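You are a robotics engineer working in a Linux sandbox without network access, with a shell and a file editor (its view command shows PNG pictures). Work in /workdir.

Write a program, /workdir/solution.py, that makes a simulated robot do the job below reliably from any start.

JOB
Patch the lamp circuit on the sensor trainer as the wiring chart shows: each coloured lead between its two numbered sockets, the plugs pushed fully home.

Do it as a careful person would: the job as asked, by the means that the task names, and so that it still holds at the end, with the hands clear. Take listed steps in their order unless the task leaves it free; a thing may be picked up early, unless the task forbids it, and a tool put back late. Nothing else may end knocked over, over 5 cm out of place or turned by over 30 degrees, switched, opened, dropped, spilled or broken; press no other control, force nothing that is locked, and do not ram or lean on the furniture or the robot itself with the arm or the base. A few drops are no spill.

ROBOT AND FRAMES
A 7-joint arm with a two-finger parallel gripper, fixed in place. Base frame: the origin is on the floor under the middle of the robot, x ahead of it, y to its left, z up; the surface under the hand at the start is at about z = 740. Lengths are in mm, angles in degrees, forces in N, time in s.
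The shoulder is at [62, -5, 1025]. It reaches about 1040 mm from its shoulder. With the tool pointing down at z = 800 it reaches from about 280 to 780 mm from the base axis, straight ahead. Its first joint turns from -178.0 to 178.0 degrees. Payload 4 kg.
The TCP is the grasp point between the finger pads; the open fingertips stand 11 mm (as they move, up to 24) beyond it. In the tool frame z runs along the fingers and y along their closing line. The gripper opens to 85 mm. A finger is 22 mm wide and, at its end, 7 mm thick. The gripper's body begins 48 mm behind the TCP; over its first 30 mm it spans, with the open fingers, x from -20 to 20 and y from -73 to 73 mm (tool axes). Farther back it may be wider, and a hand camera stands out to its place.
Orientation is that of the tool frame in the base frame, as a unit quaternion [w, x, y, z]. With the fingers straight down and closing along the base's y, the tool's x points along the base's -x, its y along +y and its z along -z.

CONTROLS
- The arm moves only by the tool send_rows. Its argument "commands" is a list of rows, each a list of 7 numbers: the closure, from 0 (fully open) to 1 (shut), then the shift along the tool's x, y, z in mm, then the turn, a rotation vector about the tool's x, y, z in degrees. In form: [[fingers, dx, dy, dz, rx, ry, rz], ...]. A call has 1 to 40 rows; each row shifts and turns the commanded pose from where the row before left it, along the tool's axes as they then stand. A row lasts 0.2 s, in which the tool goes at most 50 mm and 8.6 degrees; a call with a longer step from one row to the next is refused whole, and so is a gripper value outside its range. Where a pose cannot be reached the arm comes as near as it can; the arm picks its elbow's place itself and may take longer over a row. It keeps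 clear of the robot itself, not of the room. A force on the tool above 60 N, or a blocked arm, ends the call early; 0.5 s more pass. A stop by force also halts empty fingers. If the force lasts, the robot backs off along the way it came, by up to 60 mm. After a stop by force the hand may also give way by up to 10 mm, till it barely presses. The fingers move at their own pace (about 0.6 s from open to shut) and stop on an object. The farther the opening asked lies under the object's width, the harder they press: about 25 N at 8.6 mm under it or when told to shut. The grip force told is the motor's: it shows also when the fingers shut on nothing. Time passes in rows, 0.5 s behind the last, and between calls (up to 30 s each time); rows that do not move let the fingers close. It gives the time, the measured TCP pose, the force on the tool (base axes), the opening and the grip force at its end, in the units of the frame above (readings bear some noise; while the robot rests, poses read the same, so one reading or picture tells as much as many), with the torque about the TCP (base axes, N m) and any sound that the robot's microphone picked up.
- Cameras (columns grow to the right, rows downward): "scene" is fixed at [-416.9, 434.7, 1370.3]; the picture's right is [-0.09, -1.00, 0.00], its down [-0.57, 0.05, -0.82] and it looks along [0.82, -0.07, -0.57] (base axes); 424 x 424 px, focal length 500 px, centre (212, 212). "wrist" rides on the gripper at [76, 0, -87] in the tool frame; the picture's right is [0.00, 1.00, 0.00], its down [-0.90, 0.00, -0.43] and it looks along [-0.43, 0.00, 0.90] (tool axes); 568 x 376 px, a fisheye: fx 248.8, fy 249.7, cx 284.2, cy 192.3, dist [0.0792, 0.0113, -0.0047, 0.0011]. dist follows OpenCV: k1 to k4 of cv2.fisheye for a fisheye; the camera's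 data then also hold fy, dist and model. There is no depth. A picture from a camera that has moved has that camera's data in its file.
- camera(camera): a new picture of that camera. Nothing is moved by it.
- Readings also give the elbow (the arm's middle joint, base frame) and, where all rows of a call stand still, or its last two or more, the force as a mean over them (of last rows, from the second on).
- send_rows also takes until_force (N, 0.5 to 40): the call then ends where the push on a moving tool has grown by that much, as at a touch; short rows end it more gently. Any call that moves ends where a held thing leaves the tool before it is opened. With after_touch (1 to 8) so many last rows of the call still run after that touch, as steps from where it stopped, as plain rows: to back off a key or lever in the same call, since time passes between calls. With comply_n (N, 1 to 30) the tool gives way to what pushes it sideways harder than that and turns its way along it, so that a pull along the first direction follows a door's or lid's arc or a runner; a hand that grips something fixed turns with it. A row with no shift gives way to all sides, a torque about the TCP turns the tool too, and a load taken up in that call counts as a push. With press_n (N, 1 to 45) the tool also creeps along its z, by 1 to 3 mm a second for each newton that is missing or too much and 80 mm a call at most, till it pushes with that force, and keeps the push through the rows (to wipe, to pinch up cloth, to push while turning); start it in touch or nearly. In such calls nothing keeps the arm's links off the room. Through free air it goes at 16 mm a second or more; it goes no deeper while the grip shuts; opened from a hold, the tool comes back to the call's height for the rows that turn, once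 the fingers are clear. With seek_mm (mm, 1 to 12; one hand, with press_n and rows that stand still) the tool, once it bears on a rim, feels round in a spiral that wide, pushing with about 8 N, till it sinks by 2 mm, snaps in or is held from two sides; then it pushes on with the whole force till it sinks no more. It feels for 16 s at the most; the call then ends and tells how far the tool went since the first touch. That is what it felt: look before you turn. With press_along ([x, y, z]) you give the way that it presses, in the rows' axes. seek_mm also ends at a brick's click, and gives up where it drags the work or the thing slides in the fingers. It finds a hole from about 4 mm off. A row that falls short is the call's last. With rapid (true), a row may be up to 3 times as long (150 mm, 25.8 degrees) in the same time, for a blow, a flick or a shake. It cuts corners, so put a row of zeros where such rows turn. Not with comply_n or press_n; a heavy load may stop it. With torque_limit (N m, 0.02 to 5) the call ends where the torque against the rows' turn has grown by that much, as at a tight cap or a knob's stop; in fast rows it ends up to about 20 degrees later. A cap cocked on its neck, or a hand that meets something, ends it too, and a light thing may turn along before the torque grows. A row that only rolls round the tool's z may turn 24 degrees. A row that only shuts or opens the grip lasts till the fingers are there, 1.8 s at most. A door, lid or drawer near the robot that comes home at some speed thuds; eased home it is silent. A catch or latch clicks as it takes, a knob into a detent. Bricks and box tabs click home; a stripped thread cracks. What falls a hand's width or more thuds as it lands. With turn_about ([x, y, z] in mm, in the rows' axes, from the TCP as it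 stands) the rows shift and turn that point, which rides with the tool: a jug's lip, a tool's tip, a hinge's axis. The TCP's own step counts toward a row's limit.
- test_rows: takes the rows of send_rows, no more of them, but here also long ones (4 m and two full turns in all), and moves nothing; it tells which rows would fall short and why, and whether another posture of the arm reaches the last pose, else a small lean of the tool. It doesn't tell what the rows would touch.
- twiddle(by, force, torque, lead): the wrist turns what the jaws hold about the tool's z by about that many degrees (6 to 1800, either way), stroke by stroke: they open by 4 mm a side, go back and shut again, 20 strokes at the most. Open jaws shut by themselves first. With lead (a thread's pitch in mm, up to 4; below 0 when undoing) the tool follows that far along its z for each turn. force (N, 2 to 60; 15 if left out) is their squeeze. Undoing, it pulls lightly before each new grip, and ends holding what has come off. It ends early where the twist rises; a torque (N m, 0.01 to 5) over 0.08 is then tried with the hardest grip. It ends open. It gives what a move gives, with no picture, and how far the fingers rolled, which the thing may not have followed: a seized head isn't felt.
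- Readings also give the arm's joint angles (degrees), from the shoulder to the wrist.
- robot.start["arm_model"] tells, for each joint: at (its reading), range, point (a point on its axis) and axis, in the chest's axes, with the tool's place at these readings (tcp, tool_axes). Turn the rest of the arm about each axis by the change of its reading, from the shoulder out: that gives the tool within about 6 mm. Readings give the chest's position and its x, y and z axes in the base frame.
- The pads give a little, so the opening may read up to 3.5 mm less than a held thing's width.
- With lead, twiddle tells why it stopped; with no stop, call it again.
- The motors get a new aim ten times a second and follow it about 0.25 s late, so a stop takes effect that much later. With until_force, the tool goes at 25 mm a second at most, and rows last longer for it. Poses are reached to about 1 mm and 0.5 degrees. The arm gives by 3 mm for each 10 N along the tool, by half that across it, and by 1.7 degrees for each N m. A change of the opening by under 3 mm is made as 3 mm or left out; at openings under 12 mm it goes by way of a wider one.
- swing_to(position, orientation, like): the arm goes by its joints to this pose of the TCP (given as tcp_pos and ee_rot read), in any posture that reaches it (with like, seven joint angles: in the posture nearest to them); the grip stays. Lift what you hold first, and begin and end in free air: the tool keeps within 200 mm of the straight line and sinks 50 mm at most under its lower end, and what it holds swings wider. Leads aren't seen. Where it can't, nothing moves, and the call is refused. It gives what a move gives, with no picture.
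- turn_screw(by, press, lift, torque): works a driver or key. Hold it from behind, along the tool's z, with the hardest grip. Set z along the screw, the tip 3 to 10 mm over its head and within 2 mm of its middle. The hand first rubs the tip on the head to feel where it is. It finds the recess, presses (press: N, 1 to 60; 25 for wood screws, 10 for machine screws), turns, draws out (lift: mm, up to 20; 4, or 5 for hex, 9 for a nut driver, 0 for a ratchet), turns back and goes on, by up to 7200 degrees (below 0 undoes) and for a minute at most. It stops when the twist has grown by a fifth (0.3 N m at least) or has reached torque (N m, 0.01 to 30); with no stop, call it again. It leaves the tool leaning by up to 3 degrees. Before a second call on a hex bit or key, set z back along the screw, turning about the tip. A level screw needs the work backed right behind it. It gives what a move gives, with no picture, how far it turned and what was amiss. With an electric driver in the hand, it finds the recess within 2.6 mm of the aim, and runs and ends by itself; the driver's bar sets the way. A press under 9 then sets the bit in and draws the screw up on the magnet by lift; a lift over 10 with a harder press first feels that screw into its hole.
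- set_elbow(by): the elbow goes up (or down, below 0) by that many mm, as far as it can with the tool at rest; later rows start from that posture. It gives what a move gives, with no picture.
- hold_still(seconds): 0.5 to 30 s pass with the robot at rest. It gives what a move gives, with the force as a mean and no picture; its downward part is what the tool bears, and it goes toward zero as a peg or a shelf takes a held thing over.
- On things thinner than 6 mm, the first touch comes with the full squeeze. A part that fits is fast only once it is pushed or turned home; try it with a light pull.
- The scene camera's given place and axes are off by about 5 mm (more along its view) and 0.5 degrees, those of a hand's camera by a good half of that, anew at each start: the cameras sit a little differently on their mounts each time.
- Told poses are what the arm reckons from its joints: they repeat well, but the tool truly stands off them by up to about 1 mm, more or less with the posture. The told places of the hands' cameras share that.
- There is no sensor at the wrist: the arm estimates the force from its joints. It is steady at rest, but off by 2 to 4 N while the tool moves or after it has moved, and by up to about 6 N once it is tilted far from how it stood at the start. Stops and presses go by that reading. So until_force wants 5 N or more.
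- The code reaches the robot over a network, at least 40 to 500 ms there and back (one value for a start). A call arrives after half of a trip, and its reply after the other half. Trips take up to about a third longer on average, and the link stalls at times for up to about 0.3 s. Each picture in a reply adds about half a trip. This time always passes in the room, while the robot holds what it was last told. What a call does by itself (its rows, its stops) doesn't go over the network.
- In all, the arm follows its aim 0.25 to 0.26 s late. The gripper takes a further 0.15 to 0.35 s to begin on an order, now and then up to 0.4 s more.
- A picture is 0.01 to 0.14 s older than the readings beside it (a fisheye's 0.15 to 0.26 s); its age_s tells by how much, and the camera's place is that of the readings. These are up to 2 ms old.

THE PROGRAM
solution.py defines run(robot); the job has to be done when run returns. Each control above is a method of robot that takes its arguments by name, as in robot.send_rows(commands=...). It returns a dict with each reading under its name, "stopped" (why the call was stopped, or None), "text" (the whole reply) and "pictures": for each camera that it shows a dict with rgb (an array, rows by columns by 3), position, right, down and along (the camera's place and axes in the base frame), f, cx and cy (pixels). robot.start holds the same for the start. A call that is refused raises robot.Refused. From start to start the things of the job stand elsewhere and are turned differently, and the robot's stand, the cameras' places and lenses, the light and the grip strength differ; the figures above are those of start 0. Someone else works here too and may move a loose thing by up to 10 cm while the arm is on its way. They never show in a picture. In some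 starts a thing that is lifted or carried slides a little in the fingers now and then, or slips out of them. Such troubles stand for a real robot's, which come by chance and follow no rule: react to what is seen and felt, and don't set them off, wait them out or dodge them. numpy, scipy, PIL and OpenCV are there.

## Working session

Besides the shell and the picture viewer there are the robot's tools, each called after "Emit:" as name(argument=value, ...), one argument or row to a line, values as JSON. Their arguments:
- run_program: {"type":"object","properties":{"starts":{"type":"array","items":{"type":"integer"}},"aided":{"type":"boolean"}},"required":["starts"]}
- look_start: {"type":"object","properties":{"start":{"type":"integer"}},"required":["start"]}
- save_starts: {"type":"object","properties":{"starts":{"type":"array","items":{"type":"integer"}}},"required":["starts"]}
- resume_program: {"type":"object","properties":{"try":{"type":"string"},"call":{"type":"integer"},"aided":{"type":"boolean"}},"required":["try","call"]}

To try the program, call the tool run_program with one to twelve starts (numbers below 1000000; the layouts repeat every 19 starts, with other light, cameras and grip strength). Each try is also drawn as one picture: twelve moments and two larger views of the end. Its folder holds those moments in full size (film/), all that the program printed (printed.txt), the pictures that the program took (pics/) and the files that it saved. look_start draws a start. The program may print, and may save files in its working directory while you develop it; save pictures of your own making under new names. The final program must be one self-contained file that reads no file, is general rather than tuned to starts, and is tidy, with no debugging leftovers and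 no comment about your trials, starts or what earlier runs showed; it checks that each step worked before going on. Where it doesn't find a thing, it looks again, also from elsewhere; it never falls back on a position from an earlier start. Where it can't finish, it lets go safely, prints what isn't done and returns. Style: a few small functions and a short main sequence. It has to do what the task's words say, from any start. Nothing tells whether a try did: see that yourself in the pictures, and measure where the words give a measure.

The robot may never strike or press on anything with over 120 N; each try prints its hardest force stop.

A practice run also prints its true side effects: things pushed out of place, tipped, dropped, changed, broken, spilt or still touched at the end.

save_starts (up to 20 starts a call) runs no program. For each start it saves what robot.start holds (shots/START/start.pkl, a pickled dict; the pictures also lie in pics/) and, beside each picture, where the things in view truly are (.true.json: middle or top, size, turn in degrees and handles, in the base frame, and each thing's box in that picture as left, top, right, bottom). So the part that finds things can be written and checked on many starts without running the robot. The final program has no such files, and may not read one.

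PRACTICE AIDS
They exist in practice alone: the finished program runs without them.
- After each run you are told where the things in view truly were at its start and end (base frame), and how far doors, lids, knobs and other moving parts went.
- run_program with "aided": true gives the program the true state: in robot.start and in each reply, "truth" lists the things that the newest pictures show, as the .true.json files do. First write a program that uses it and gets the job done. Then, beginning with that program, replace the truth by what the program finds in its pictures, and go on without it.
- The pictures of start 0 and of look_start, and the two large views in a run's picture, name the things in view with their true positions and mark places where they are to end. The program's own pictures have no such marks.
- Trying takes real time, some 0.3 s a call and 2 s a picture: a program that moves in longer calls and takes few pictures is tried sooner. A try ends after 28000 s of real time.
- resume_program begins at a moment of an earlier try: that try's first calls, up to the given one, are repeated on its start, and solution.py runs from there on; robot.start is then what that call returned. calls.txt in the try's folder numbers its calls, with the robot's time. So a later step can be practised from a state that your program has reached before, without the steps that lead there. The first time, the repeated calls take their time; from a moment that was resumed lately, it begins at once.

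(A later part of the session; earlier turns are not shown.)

Emit:
run_program(
  starts=[236,239,240,241,242,243,245,246,247,252,255,258],
)

```text
start 236: the program ran to its end; ended at 636 s after 270 calls; force stops 0; side effects: none; picture: runs/031_start236/film.png
truly, at the start (base frame, mm): red patch lead middle [448.0, 353.0, 743.0]; red plug middle [498.0, 434.0, 745.0], turned -51.0 degrees; red plug middle [536.0, 387.0, 745.0], turned -51.0 degrees; purple patch lead middle [165.0, 542.0, 743.0]; purple plug middle [215.0, 622.0, 745.0], turned -50.0 degrees; purple plug middle [254.0, 576.0, 745.0], turned -50.0 degrees; green patch lead middle [426.0, 219.0, 742.0]; green plug middle [491.0, 286.0, 745.0], turned -62.0 degrees; green plug middle [519.0, 233.0, 745.0], turned -62.0 degrees; black patch lead middle [264.0, 472.0, 743.0]; black plug middle [309.0, 555.0, 745.0], turned -47.0 degrees; black plug middle [350.0, 511.0, 745.0], turned -47.0 degrees; blue patch lead middle [352.0, 345.0, 743.0]; blue plug middle [363.0, 439.0, 745.0], turned -25.0 degrees; blue plug middle [418.0, 413.0, 745.0], turned -25.0 degrees; sensor trainer middle [499.0, 575.0, 779.0], turned -50.0 degrees
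truly, at the end (base frame, mm): red patch lead middle [408.0, 474.0, 759.0]; red plug middle [424.0, 584.0, 772.0], turned -49.0 degrees; red plug middle [519.0, 471.0, 772.0], turned -50.0 degrees; purple patch lead middle [465.0, 401.0, 760.0]; purple plug middle [495.0, 499.0, 772.0], turned -50.0 degrees; purple plug middle [567.0, 415.0, 772.0], turned -50.0 degrees; green patch lead middle [432.0, 446.0, 759.0]; green plug middle [448.0, 556.0, 772.0], turned -49.0 degrees; green plug middle [543.0, 443.0, 772.0], turned -50.0 degrees; black patch lead middle [360.0, 530.0, 759.0]; black plug middle [376.0, 640.0, 772.0], turned -49.0 degrees; black plug middle [471.0, 528.0, 772.0], turned -50.0 degrees; blue patch lead middle [309.0, 584.0, 756.0]; blue plug middle [352.0, 668.0, 772.0], turned -50.0 degrees; blue plug middle [400.0, 612.0, 772.0], turned -50.0 degrees; sensor trainer middle [499.0, 575.0, 779.0], turned -50.0 degrees

start 239: the program ran to its end; ended at 683 s after 271 calls; force stops 0; side effects: none; picture: runs/031_start239/film.png
truly, at the start (base frame, mm): red patch lead middle [349.0, 269.0, 743.0]; red plug middle [393.0, 353.0, 745.0], turned -46.0 degrees; red plug middle [435.0, 309.0, 745.0], turned -46.0 degrees; purple patch lead middle [119.0, 501.0, 743.0]; purple plug middle [169.0, 582.0, 745.0], turned -50.0 degrees; purple plug middle [208.0, 536.0, 745.0], turned -50.0 degrees; green patch lead middle [436.0, 158.0, 743.0]; green plug middle [441.0, 252.0, 745.0], turned -22.0 degrees; green plug middle [496.0, 230.0, 745.0], turned -22.0 degrees; black patch lead middle [208.0, 416.0, 743.0]; black plug middle [238.0, 505.0, 745.0], turned -37.0 degrees; black plug middle [285.0, 469.0,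 745.0], turned -37.0 degrees; blue patch lead middle [277.0, 350.0, 743.0]; blue plug middle [310.0, 438.0, 745.0], turned -39.0 degrees; blue plug middle [357.0, 400.0, 745.0], turned -39.0 degrees
truly, at the end (base frame, mm): red patch lead middle [339.0, 393.0, 758.0]; red plug middle [334.0, 503.0, 772.0], turned -39.0 degrees; red plug middle [449.0, 411.0, 772.0], turned -39.0 degrees; purple patch lead middle [408.0, 332.0, 759.0]; purple plug middle [420.0, 434.0, 772.0], turned -39.0 degrees; purple plug middle [507.0, 364.0, 772.0], turned -39.0 degrees; green patch lead middle [368.0, 369.0, 758.0]; green plug middle [362.0, 480.0, 772.0], turned -39.0 degrees; green plug middle [478.0, 387.0, 772.0], turned -39.0 degrees; black patch lead middle [281.0, 439.0, 758.0]; black plug middle [276.0, 550.0, 772.0], turned -38.0 degrees; black plug middle [391.0, 457.0, 772.0], turned -39.0 degrees; blue patch lead middle [221.0, 481.0, 757.0]; blue plug middle [247.0, 573.0, 772.0], turned -39.0 degrees; blue plug middle [305.0, 526.0, 772.0], turned -39.0 degrees; sensor trainer middle [409.0, 509.0, 779.0], turned -39.0 degrees

start 240: the program ran to its end; ended at 736 s after 295 calls; force stops 0; side effects: none; picture: runs/031_start240/film.png
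truly, at the start (base frame, mm): red patch lead middle [382.0, 324.0, 744.0]; red plug middle [436.0, 394.0, 746.0], turned -60.0 degrees; red plug middle [476.0, 352.0, 745.0], turned -55.0 degrees; purple patch lead middle [137.0, 497.0, 742.0]; purple plug middle [180.0, 581.0, 745.0], turned -45.0 degrees; purple plug middle [222.0, 539.0, 746.0], turned -45.0 degrees; green patch lead middle [486.0, 260.0, 743.0]; green plug middle [531.0, 343.0, 745.0], turned -47.0 degrees; green plug middle [572.0, 298.0, 745.0], turned -48.0 degrees; black patch lead middle [241.0, 520.0, 743.0]; black plug middle [289.0, 601.0, 745.0], turned -49.0 degrees; black plug middle [328.0, 556.0, 745.0], turned -49.0 degrees; blue patch lead middle [334.0, 385.0, 745.0]; blue plug middle [376.0, 473.0, 745.0], turned -44.0 degrees; blue plug middle [414.0, 427.0, 745.0], turned -41.0 degrees; sensor trainer middle [507.0, 537.0, 779.0], turned -52.0 degrees
truly, at the end (base frame, mm): red patch lead middle [413.0, 451.0, 758.0]; red plug middle [440.0, 558.0, 772.0], turned -55.0 degrees; red plug middle [524.0, 437.0, 772.0], turned -55.0 degrees; purple patch lead middle [463.0, 373.0, 759.0]; purple plug middle [503.0, 467.0, 772.0], turned -55.0 degrees; purple plug middle [567.0, 377.0, 772.0], turned -55.0 degrees; green patch lead middle [435.0, 420.0, 759.0]; green plug middle [461.0, 528.0, 772.0], turned -55.0 degrees; green plug middle [545.0, 407.0, 772.0], turned -55.0 degrees; black patch lead middle [372.0, 511.0, 758.0]; black plug middle [397.0, 619.0, 772.0], turned -55.0 degrees; black plug middle [482.0, 498.0, 772.0], turned -55.0 degrees; blue patch lead middle [327.0, 568.0, 756.0]; blue plug middle [376.0, 649.0, 772.0], turned -55.0 degrees; blue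 plug middle [418.0, 589.0, 772.0], turned -55.0 degrees; sensor trainer middle [514.0, 543.0, 779.0], turned -55.0 degrees

start 241: the program ran to its end; ended at 608 s after 258 calls; force stops 0; side effects: none; picture: runs/031_start241/film.png
truly, at the start (base frame, mm): red patch lead middle [512.0, 219.0, 743.0]; red plug middle [514.0, 310.0, 745.0], turned -14.0 degrees; red plug middle [573.0, 296.0, 745.0], turned -14.0 degrees; purple patch lead middle [350.0, 518.0, 743.0]; purple plug middle [375.0, 609.0, 745.0], turned -33.0 degrees; purple plug middle [425.0, 576.0, 745.0], turned -33.0 degrees; green patch lead middle [545.0, 110.0, 742.0]; green plug middle [551.0, 204.0, 745.0], turned -22.0 degrees; green plug middle [607.0, 181.0, 745.0], turned -22.0 degrees; black patch lead middle [320.0, 424.0, 746.0]; black plug middle [353.0, 514.0, 746.0], turned -39.0 degrees; black plug middle [396.0, 475.0, 745.0], turned -37.0 degrees; blue patch lead middle [381.0, 371.0, 744.0]; blue plug middle [444.0, 437.0, 745.0], turned -63.0 degrees; blue plug middle [477.0, 387.0, 745.0], turned -61.0 degrees; sensor trainer middle [594.0, 440.0, 779.0], turned -44.0 degrees
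truly, at the end (base frame, mm): red patch lead middle [509.0, 334.0, 759.0]; red plug middle [518.0, 441.0, 772.0], turned -44.0 degrees; red plug middle [624.0, 338.0, 772.0], turned -45.0 degrees; purple patch lead middle [576.0, 263.0, 761.0]; purple plug middle [597.0, 364.0, 772.0], turned -45.0 degrees; purple plug middle [677.0, 286.0, 772.0], turned -45.0 degrees; green patch lead middle [539.0, 304.0, 761.0]; green plug middle [545.0, 415.0, 772.0], turned -44.0 degrees; green plug middle [650.0, 312.0, 772.0], turned -45.0 degrees; black patch lead middle [460.0, 382.0, 758.0]; black plug middle [466.0, 493.0, 772.0], turned -44.0 degrees; black plug middle [571.0, 390.0, 772.0], turned -45.0 degrees; blue patch lead middle [404.0, 431.0, 757.0]; blue plug middle [439.0, 519.0, 772.0], turned -44.0 degrees; blue plug middle [492.0, 467.0, 772.0], turned -45.0 degrees; sensor trainer middle [594.0, 440.0, 779.0], turned -44.0 degrees

start 242: the program ran to its end; ended at 758 s after 287 calls; force stops 0; side effects: none; picture: runs/031_start242/film.png
truly, at the start (base frame, mm): red patch lead middle [373.0, 350.0, 742.0]; red plug middle [390.0, 443.0, 746.0], turned -29.0 degrees; red plug middle [442.0, 414.0, 745.0], turned -29.0 degrees; purple patch lead middle [186.0, 603.0, 743.0]; purple plug middle [257.0, 665.0, 745.0], turned -67.0 degrees; purple plug middle [281.0, 610.0, 745.0], turned -67.0 degrees; green patch lead middle [480.0, 338.0, 743.0]; green plug middle [518.0, 424.0, 745.0], turned -42.0 degrees; green plug middle [562.0, 384.0, 745.0], turned -42.0 degrees; black patch lead middle [303.0, 478.0, 744.0]; black plug middle [322.0, 572.0, 745.0], turned -27.0 degrees; black plug middle [366.0, 543.0,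 745.0], turned -25.0 degrees; blue patch lead middle [382.0, 456.0, 743.0]; blue plug middle [426.0, 539.0, 745.0], turned -46.0 degrees; blue plug middle [467.0, 496.0, 745.0], turned -46.0 degrees; sensor trainer middle [518.0, 571.0, 779.0], turned -44.0 degrees
truly, at the end (base frame, mm): red patch lead middle [438.0, 461.0, 760.0]; red plug middle [442.0, 572.0, 772.0], turned -12.0 degrees; red plug middle [549.0, 469.0, 772.0], turned -44.0 degrees; purple patch lead middle [501.0, 394.0, 760.0]; purple plug middle [522.0, 495.0, 772.0], turned -44.0 degrees; purple plug middle [602.0, 418.0, 772.0], turned -44.0 degrees; green patch lead middle [464.0, 436.0, 760.0]; green plug middle [469.0, 547.0, 772.0], turned -44.0 degrees; green plug middle [575.0, 444.0, 772.0], turned -44.0 degrees; black patch lead middle [384.0, 513.0, 759.0]; black plug middle [389.0, 624.0, 772.0], turned -44.0 degrees; black plug middle [496.0, 521.0, 772.0], turned -44.0 degrees; blue patch lead middle [329.0, 561.0, 756.0]; blue plug middle [363.0, 649.0, 772.0], turned -44.0 degrees; blue plug middle [416.0, 598.0, 772.0], turned -44.0 degrees; sensor trainer middle [519.0, 571.0, 779.0], turned -44.0 degrees

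start 243: the program ran to its end; ended at 658 s after 278 calls; force stops 0; side effects: none; picture: runs/031_start243/film.png
truly, at the start (base frame, mm): red patch lead middle [389.0, 297.0, 743.0]; red plug middle [415.0, 388.0, 745.0], turned -34.0 degrees; red plug middle [464.0, 354.0, 745.0], turned -34.0 degrees; purple patch lead middle [130.0, 486.0, 743.0]; purple plug middle [154.0, 577.0, 745.0], turned -33.0 degrees; purple plug middle [204.0, 545.0, 745.0], turned -33.0 degrees; green patch lead middle [470.0, 250.0, 743.0]; green plug middle [530.0, 323.0, 745.0], turned -58.0 degrees; green plug middle [562.0, 273.0, 745.0], turned -58.0 degrees; black patch lead middle [219.0, 433.0, 743.0]; black plug middle [255.0, 520.0, 745.0], turned -41.0 degrees; black plug middle [300.0, 481.0, 745.0], turned -41.0 degrees; blue patch lead middle [286.0, 379.0, 743.0]; blue plug middle [338.0, 458.0, 745.0], turned -51.0 degrees; blue plug middle [375.0, 411.0, 745.0], turned -51.0 degrees; sensor trainer middle [430.0, 535.0, 779.0], turned -50.0 degrees
truly, at the end (base frame, mm): red patch lead middle [339.0, 434.0, 758.0]; red plug middle [355.0, 543.0, 772.0], turned -49.0 degrees; red plug middle [451.0, 431.0, 772.0], turned -50.0 degrees; purple patch lead middle [396.0, 361.0, 758.0]; purple plug middle [427.0, 459.0, 772.0], turned -50.0 degrees; purple plug middle [499.0, 374.0, 772.0], turned -50.0 degrees; green patch lead middle [364.0, 405.0, 758.0]; green plug middle [379.0, 515.0, 772.0], turned -49.0 degrees; green plug middle [475.0, 402.0, 772.0], turned -50.0 degrees; black patch lead middle [291.0, 490.0, 758.0]; black plug middle [307.0, 600.0, 772.0], turned -49.0 degrees; black plug middle [403.0, 487.0, 772.0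], turned -50.0 degrees; blue patch lead middle [240.0, 543.0, 757.0]; blue plug middle [283.0, 628.0, 772.0], turned -50.0 degrees; blue plug middle [331.0, 572.0, 772.0], turned -50.0 degrees; sensor trainer middle [430.0, 535.0, 779.0], turned -50.0 degrees

start 245: the program ran to its end; ended at 635 s after 274 calls; force stops 0; side effects: none; picture: runs/031_start245/film.png
truly, at the start (base frame, mm): red patch lead middle [446.0, 168.0, 743.0]; red plug middle [515.0, 233.0, 745.0], turned -65.0 degrees; red plug middle [540.0, 179.0, 745.0], turned -65.0 degrees; purple patch lead middle [341.0, 458.0, 743.0]; purple plug middle [340.0, 552.0, 745.0], turned -18.0 degrees; purple plug middle [397.0, 534.0, 745.0], turned -18.0 degrees; green patch lead middle [527.0, 83.0, 743.0]; green plug middle [579.0, 161.0, 745.0], turned -52.0 degrees; green plug middle [616.0, 114.0, 745.0], turned -52.0 degrees; black patch lead middle [267.0, 372.0, 743.0]; black plug middle [339.0, 433.0, 746.0], turned -68.0 degrees; black plug middle [361.0, 378.0, 745.0], turned -68.0 degrees; blue patch lead middle [380.0, 247.0, 743.0]; blue plug middle [446.0, 315.0, 745.0], turned -63.0 degrees; blue plug middle [474.0, 261.0, 745.0], turned -63.0 degrees; sensor trainer middle [564.0, 355.0, 779.0], turned -39.0 degrees
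truly, at the end (base frame, mm): red patch lead middle [492.0, 251.0, 759.0]; red plug middle [494.0, 361.0, 772.0], turned -42.0 degrees; red plug middle [604.0, 262.0, 772.0], turned -42.0 degrees; purple patch lead middle [559.0, 185.0, 761.0]; purple plug middle [576.0, 287.0, 772.0], turned -42.0 degrees; purple plug middle [659.0, 213.0, 772.0], turned -42.0 degrees; green patch lead middle [520.0, 225.0, 760.0]; green plug middle [521.0, 336.0, 772.0], turned -42.0 degrees; green plug middle [631.0, 238.0, 772.0], turned -42.0 degrees; black patch lead middle [438.0, 301.0, 758.0]; black plug middle [439.0, 411.0, 772.0], turned -42.0 degrees; black plug middle [549.0, 312.0, 772.0], turned -42.0 degrees; blue patch lead middle [381.0, 345.0, 757.0]; blue plug middle [411.0, 435.0, 772.0], turned -42.0 degrees; blue plug middle [466.0, 386.0, 772.0], turned -42.0 degrees; sensor trainer middle [570.0, 363.0, 779.0], turned -42.0 degrees

start 246: the program ran to its end; ended at 678 s after 286 calls; force stops 0; side effects: none; picture: runs/031_start246/film.png
truly, at the start (base frame, mm): red patch lead middle [372.0, 270.0, 743.0]; red plug middle [408.0, 357.0, 745.0], turned -41.0 degrees; red plug middle [453.0, 318.0, 745.0], turned -41.0 degrees; purple patch lead middle [198.0, 652.0, 742.0]; purple plug middle [280.0, 698.0, 745.0], turned -79.0 degrees; purple plug middle [292.0, 639.0, 745.0], turned -79.0 degrees; green patch lead middle [499.0, 239.0, 743.0]; green plug middle [531.0, 327.0, 745.0], turned -38.0 degrees; green plug middle [578.0, 290.0, 745.0], turned -38.0 degrees; black patch lead middle [201.0, 463.0, 743.0]; black plug middle [251.0, 543.0, 745.0], turned -51.0 degrees; black plug middle [289.0, 496.0,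 745.0], turned -51.0 degrees; blue patch lead middle [324.0, 411.0, 743.0]; blue plug middle [356.0, 500.0, 745.0], turned -38.0 degrees; blue plug middle [403.0, 463.0, 745.0], turned -38.0 degrees
truly, at the end (base frame, mm): red patch lead middle [419.0, 397.0, 758.0]; red plug middle [435.0, 506.0, 772.0], turned -49.0 degrees; red plug middle [530.0, 393.0, 772.0], turned -50.0 degrees; purple patch lead middle [476.0, 324.0, 757.0]; purple plug middle [507.0, 421.0, 772.0], turned -50.0 degrees; purple plug middle [578.0, 337.0, 772.0], turned -50.0 degrees; green patch lead middle [443.0, 368.0, 758.0]; green plug middle [459.0, 477.0, 772.0], turned -49.0 degrees; green plug middle [554.0, 365.0, 772.0], turned -50.0 degrees; black patch lead middle [371.0, 453.0, 758.0]; black plug middle [387.0, 562.0, 772.0], turned -49.0 degrees; black plug middle [483.0, 450.0, 772.0], turned -50.0 degrees; blue patch lead middle [320.0, 505.0, 757.0]; blue plug middle [363.0, 591.0, 772.0], turned -50.0 degrees; blue plug middle [411.0, 534.0, 772.0], turned -50.0 degrees; sensor trainer middle [510.0, 497.0, 779.0], turned -50.0 degrees

start 247: the program ran to its end; ended at 609 s after 263 calls; force stops 0; side effects: none; picture: runs/031_start247/film.png
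truly, at the start (base frame, mm): red patch lead middle [274.0, 185.0, 744.0]; red plug middle [314.0, 272.0, 745.0], turned -40.0 degrees; red plug middle [350.0, 234.0, 745.0], turned -39.0 degrees; purple patch lead middle [89.0, 414.0, 743.0]; purple plug middle [100.0, 508.0, 745.0], turned -24.0 degrees; purple plug middle [154.0, 483.0, 745.0], turned -25.0 degrees; green patch lead middle [332.0, 136.0, 743.0]; green plug middle [397.0, 203.0, 745.0], turned -62.0 degrees; green plug middle [425.0, 150.0, 745.0], turned -62.0 degrees; black patch lead middle [144.0, 288.0, 742.0]; black plug middle [204.0, 360.0, 745.0], turned -58.0 degrees; black plug middle [235.0, 309.0, 746.0], turned -58.0 degrees; blue patch lead middle [263.0, 307.0, 743.0]; blue plug middle [309.0, 373.0, 745.0], turned -34.0 degrees; blue plug middle [359.0, 340.0, 745.0], turned -34.0 degrees; sensor trainer middle [378.0, 461.0, 779.0], turned -47.0 degrees
truly, at the end (base frame, mm): red patch lead middle [291.0, 358.0, 756.0]; red plug middle [302.0, 467.0, 772.0], turned -47.0 degrees; red plug middle [402.0, 358.0, 772.0], turned -48.0 degrees; purple patch lead middle [351.0, 287.0, 758.0]; purple plug middle [378.0, 385.0, 772.0], turned -47.0 degrees; purple plug middle [453.0, 304.0, 772.0], turned -47.0 degrees; green patch lead middle [317.0, 330.0, 757.0]; green plug middle [327.0, 440.0, 772.0], turned -47.0 degrees; green plug middle [428.0, 331.0, 772.0], turned -48.0 degrees; black patch lead middle [242.0, 412.0, 756.0]; black plug middle [252.0, 521.0, 772.0], turned -47.0 degrees; black plug middle [352.0, 413.0, 772.0], turned -48.0 degrees; blue patch lead middle [176.0, 485.0, 755.0]; blue plug middle [227.0, 549.0, 772.0], turned -47.0 degrees; blue plug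 middle [277.0, 494.0, 772.0], turned -47.0 degrees; sensor trainer middle [378.0, 461.0, 779.0], turned -47.0 degrees

start 252: the program ran to its end; ended at 702 s after 283 calls; force stops 0; side effects: none; picture: runs/031_start252/film.png
truly, at the start (base frame, mm): red patch lead middle [330.0, 341.0, 744.0]; red plug middle [371.0, 427.0, 746.0], turned -44.0 degrees; red plug middle [414.0, 385.0, 745.0], turned -45.0 degrees; purple patch lead middle [104.0, 619.0, 743.0]; purple plug middle [182.0, 673.0, 745.0], turned -74.0 degrees; purple plug middle [199.0, 616.0, 745.0], turned -74.0 degrees; green patch lead middle [431.0, 264.0, 743.0]; green plug middle [454.0, 355.0, 745.0], turned -33.0 degrees; green plug middle [504.0, 323.0, 745.0], turned -33.0 degrees; black patch lead middle [229.0, 494.0, 743.0]; black plug middle [247.0, 585.0, 745.0], turned -28.0 degrees; black plug middle [299.0, 557.0, 745.0], turned -32.0 degrees; blue patch lead middle [290.0, 389.0, 743.0]; blue plug middle [276.0, 481.0, 745.0], turned -11.0 degrees; blue plug middle [333.0, 473.0, 745.0], turned -9.0 degrees; sensor trainer middle [483.0, 537.0, 779.0], turned -46.0 degrees
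truly, at the end (base frame, mm): red patch lead middle [397.0, 432.0, 757.0]; red plug middle [407.0, 541.0, 772.0], turned -46.0 degrees; red plug middle [509.0, 434.0, 772.0], turned -47.0 degrees; purple patch lead middle [458.0, 362.0, 759.0]; purple plug middle [484.0, 461.0, 772.0], turned -47.0 degrees; purple plug middle [560.0, 380.0, 772.0], turned -46.0 degrees; green patch lead middle [423.0, 404.0, 758.0]; green plug middle [433.0, 515.0, 772.0], turned -46.0 degrees; green plug middle [534.0, 407.0, 772.0], turned -47.0 degrees; black patch lead middle [347.0, 485.0, 757.0]; black plug middle [356.0, 595.0, 772.0], turned -46.0 degrees; black plug middle [458.0, 488.0, 772.0], turned -47.0 degrees; blue patch lead middle [293.0, 535.0, 756.0]; blue plug middle [331.0, 622.0, 772.0], turned -47.0 degrees; blue plug middle [382.0, 568.0, 772.0], turned -47.0 degrees; sensor trainer middle [483.0, 537.0, 779.0], turned -47.0 degrees

start 255: the program ran to its end; ended at 673 s after 282 calls; force stops 0; side effects: none; picture: runs/031_start255/film.png
truly, at the start (base frame, mm): red patch lead middle [448.0, 353.0, 743.0]; red plug middle [498.0, 434.0, 745.0], turned -51.0 degrees; red plug middle [536.0, 387.0, 745.0], turned -51.0 degrees; purple patch lead middle [165.0, 542.0, 743.0]; purple plug middle [215.0, 622.0, 745.0], turned -50.0 degrees; purple plug middle [254.0, 576.0, 745.0], turned -50.0 degrees; green patch lead middle [426.0, 219.0, 742.0]; green plug middle [491.0, 286.0, 745.0], turned -62.0 degrees; green plug middle [519.0, 233.0, 745.0], turned -62.0 degrees; black patch lead middle [264.0, 472.0, 743.0]; black plug middle [309.0, 555.0, 745.0], turned -47.0 degrees; black plug middle [350.0, 511.0,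 745.0], turned -47.0 degrees; blue patch lead middle [352.0, 345.0, 743.0]; blue plug middle [363.0, 439.0, 745.0], turned -25.0 degrees; blue plug middle [418.0, 413.0, 745.0], turned -25.0 degrees
truly, at the end (base frame, mm): red patch lead middle [408.0, 475.0, 758.0]; red plug middle [424.0, 584.0, 772.0], turned -49.0 degrees; red plug middle [520.0, 472.0, 772.0], turned -50.0 degrees; purple patch lead middle [465.0, 401.0, 760.0]; purple plug middle [496.0, 500.0, 772.0], turned -49.0 degrees; purple plug middle [568.0, 415.0, 772.0], turned -50.0 degrees; green patch lead middle [433.0, 446.0, 759.0]; green plug middle [448.0, 556.0, 772.0], turned -49.0 degrees; green plug middle [544.0, 443.0, 772.0], turned -50.0 degrees; black patch lead middle [360.0, 530.0, 759.0]; black plug middle [376.0, 640.0, 772.0], turned -49.0 degrees; black plug middle [472.0, 528.0, 772.0], turned -50.0 degrees; blue patch lead middle [309.0, 584.0, 756.0]; blue plug middle [352.0, 668.0, 772.0], turned -49.0 degrees; blue plug middle [400.0, 612.0, 772.0], turned -50.0 degrees; sensor trainer middle [499.0, 576.0, 779.0], turned -49.0 degrees

start 258: the program ran to its end; ended at 674 s after 265 calls; force stops 0; side effects: none; picture: runs/031_start258/film.png
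truly, at the start (base frame, mm): red patch lead middle [349.0, 269.0, 743.0]; red plug middle [393.0, 353.0, 745.0], turned -46.0 degrees; red plug middle [435.0, 309.0, 745.0], turned -46.0 degrees; purple patch lead middle [119.0, 501.0, 743.0]; purple plug middle [169.0, 582.0, 745.0], turned -50.0 degrees; purple plug middle [208.0, 536.0, 745.0], turned -50.0 degrees; green patch lead middle [436.0, 158.0, 743.0]; green plug middle [441.0, 252.0, 745.0], turned -22.0 degrees; green plug middle [496.0, 230.0, 745.0], turned -22.0 degrees; black patch lead middle [208.0, 416.0, 743.0]; black plug middle [238.0, 505.0, 745.0], turned -37.0 degrees; black plug middle [285.0, 469.0, 745.0], turned -37.0 degrees; blue patch lead middle [277.0, 350.0, 743.0]; blue plug middle [310.0, 438.0, 745.0], turned -39.0 degrees; blue plug middle [357.0, 400.0, 745.0], turned -39.0 degrees; sensor trainer middle [409.0, 509.0, 779.0], turned -39.0 degrees
truly, at the end (base frame, mm): red patch lead middle [338.0, 393.0, 758.0]; red plug middle [334.0, 503.0, 772.0], turned -39.0 degrees; red plug middle [449.0, 410.0, 772.0], turned -39.0 degrees; purple patch lead middle [408.0, 332.0, 758.0]; purple plug middle [420.0, 434.0, 772.0], turned -39.0 degrees; purple plug middle [506.0, 364.0, 772.0], turned -39.0 degrees; green patch lead middle [368.0, 369.0, 758.0]; green plug middle [362.0, 480.0, 772.0], turned -39.0 degrees; green plug middle [478.0, 387.0, 772.0], turned -39.0 degrees; black patch lead middle [281.0, 439.0, 758.0]; black plug middle [276.0, 549.0, 772.0], turned -38.0 degrees; black plug middle [391.0, 457.0, 772.0], turned -39.0 degrees; blue patch lead middle [221.0, 481.0, 757.0]; blue plug middle [247.0, 573.0, 772.0], turned -39.0 degrees; blue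 plug middle [305.0, 526.0, 772.0], turned -39.0 degrees; sensor trainer middle [409.0, 509.0, 779.0], turned -39.0 degrees
```

```bash
cd /workdir && cmp solution.py main_v10.py && echo same && wc -l solution.py && ls runs | tail -15 && ls runs/031_start240 && grep -nE "open\(|imwrite|pickle|truth|np\.load|np\.save" solution.py
```

```text
same
1246 solution.py
030_start198
030_start204
030_start206
031_start236
031_start239
031_start240
031_start241
031_start242
031_start243
031_start245
031_start246
031_start247
031_start252
031_start255
031_start258
calls.txt
film
film.png
pics
printed.txt
solution.py
```

View /workdir/runs/031_start240/film.png

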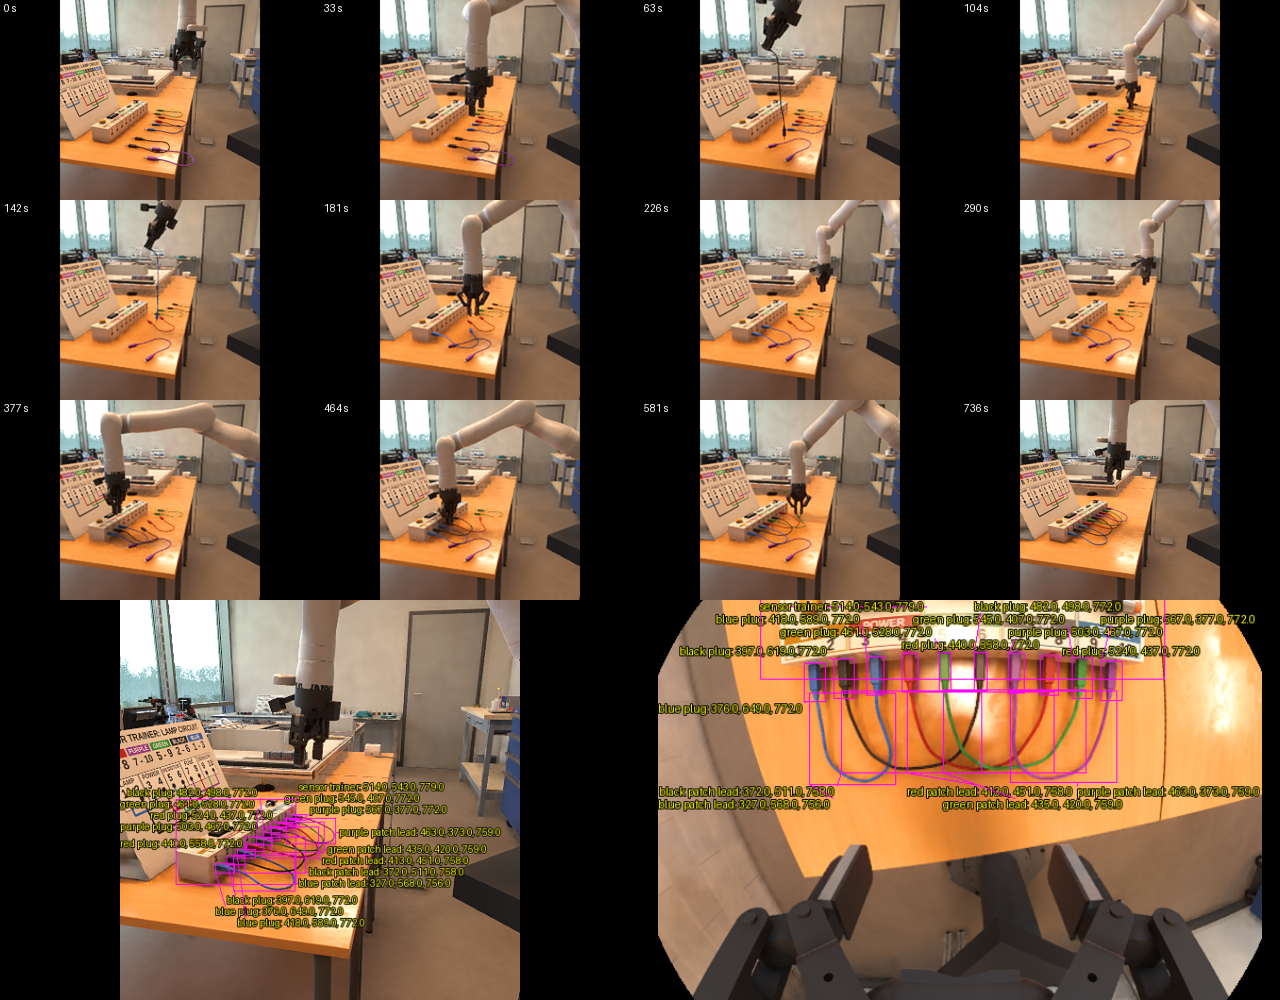

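```bash
cd /workdir && for d in runs/031_*; do cmp -s $d/solution.py solution.py && s=same || s=DIFFERENT; echo "$d $s not_done=$(grep -ci 'not done' $d/printed.txt)"; done; cat runs/031_start240/printed.txt | head -20
```

```text
runs/031_start236 same not_done=0
runs/031_start239 same not_done=0
runs/031_start240 same not_done=0
runs/031_start241 same not_done=0
runs/031_start242 same not_done=0
runs/031_start243 same not_done=0
runs/031_start245 same not_done=0
runs/031_start246 same not_done=0
runs/031_start247 same not_done=0
runs/031_start252 same not_done=0
runs/031_start255 same not_done=0
runs/031_start258 same not_done=0
```

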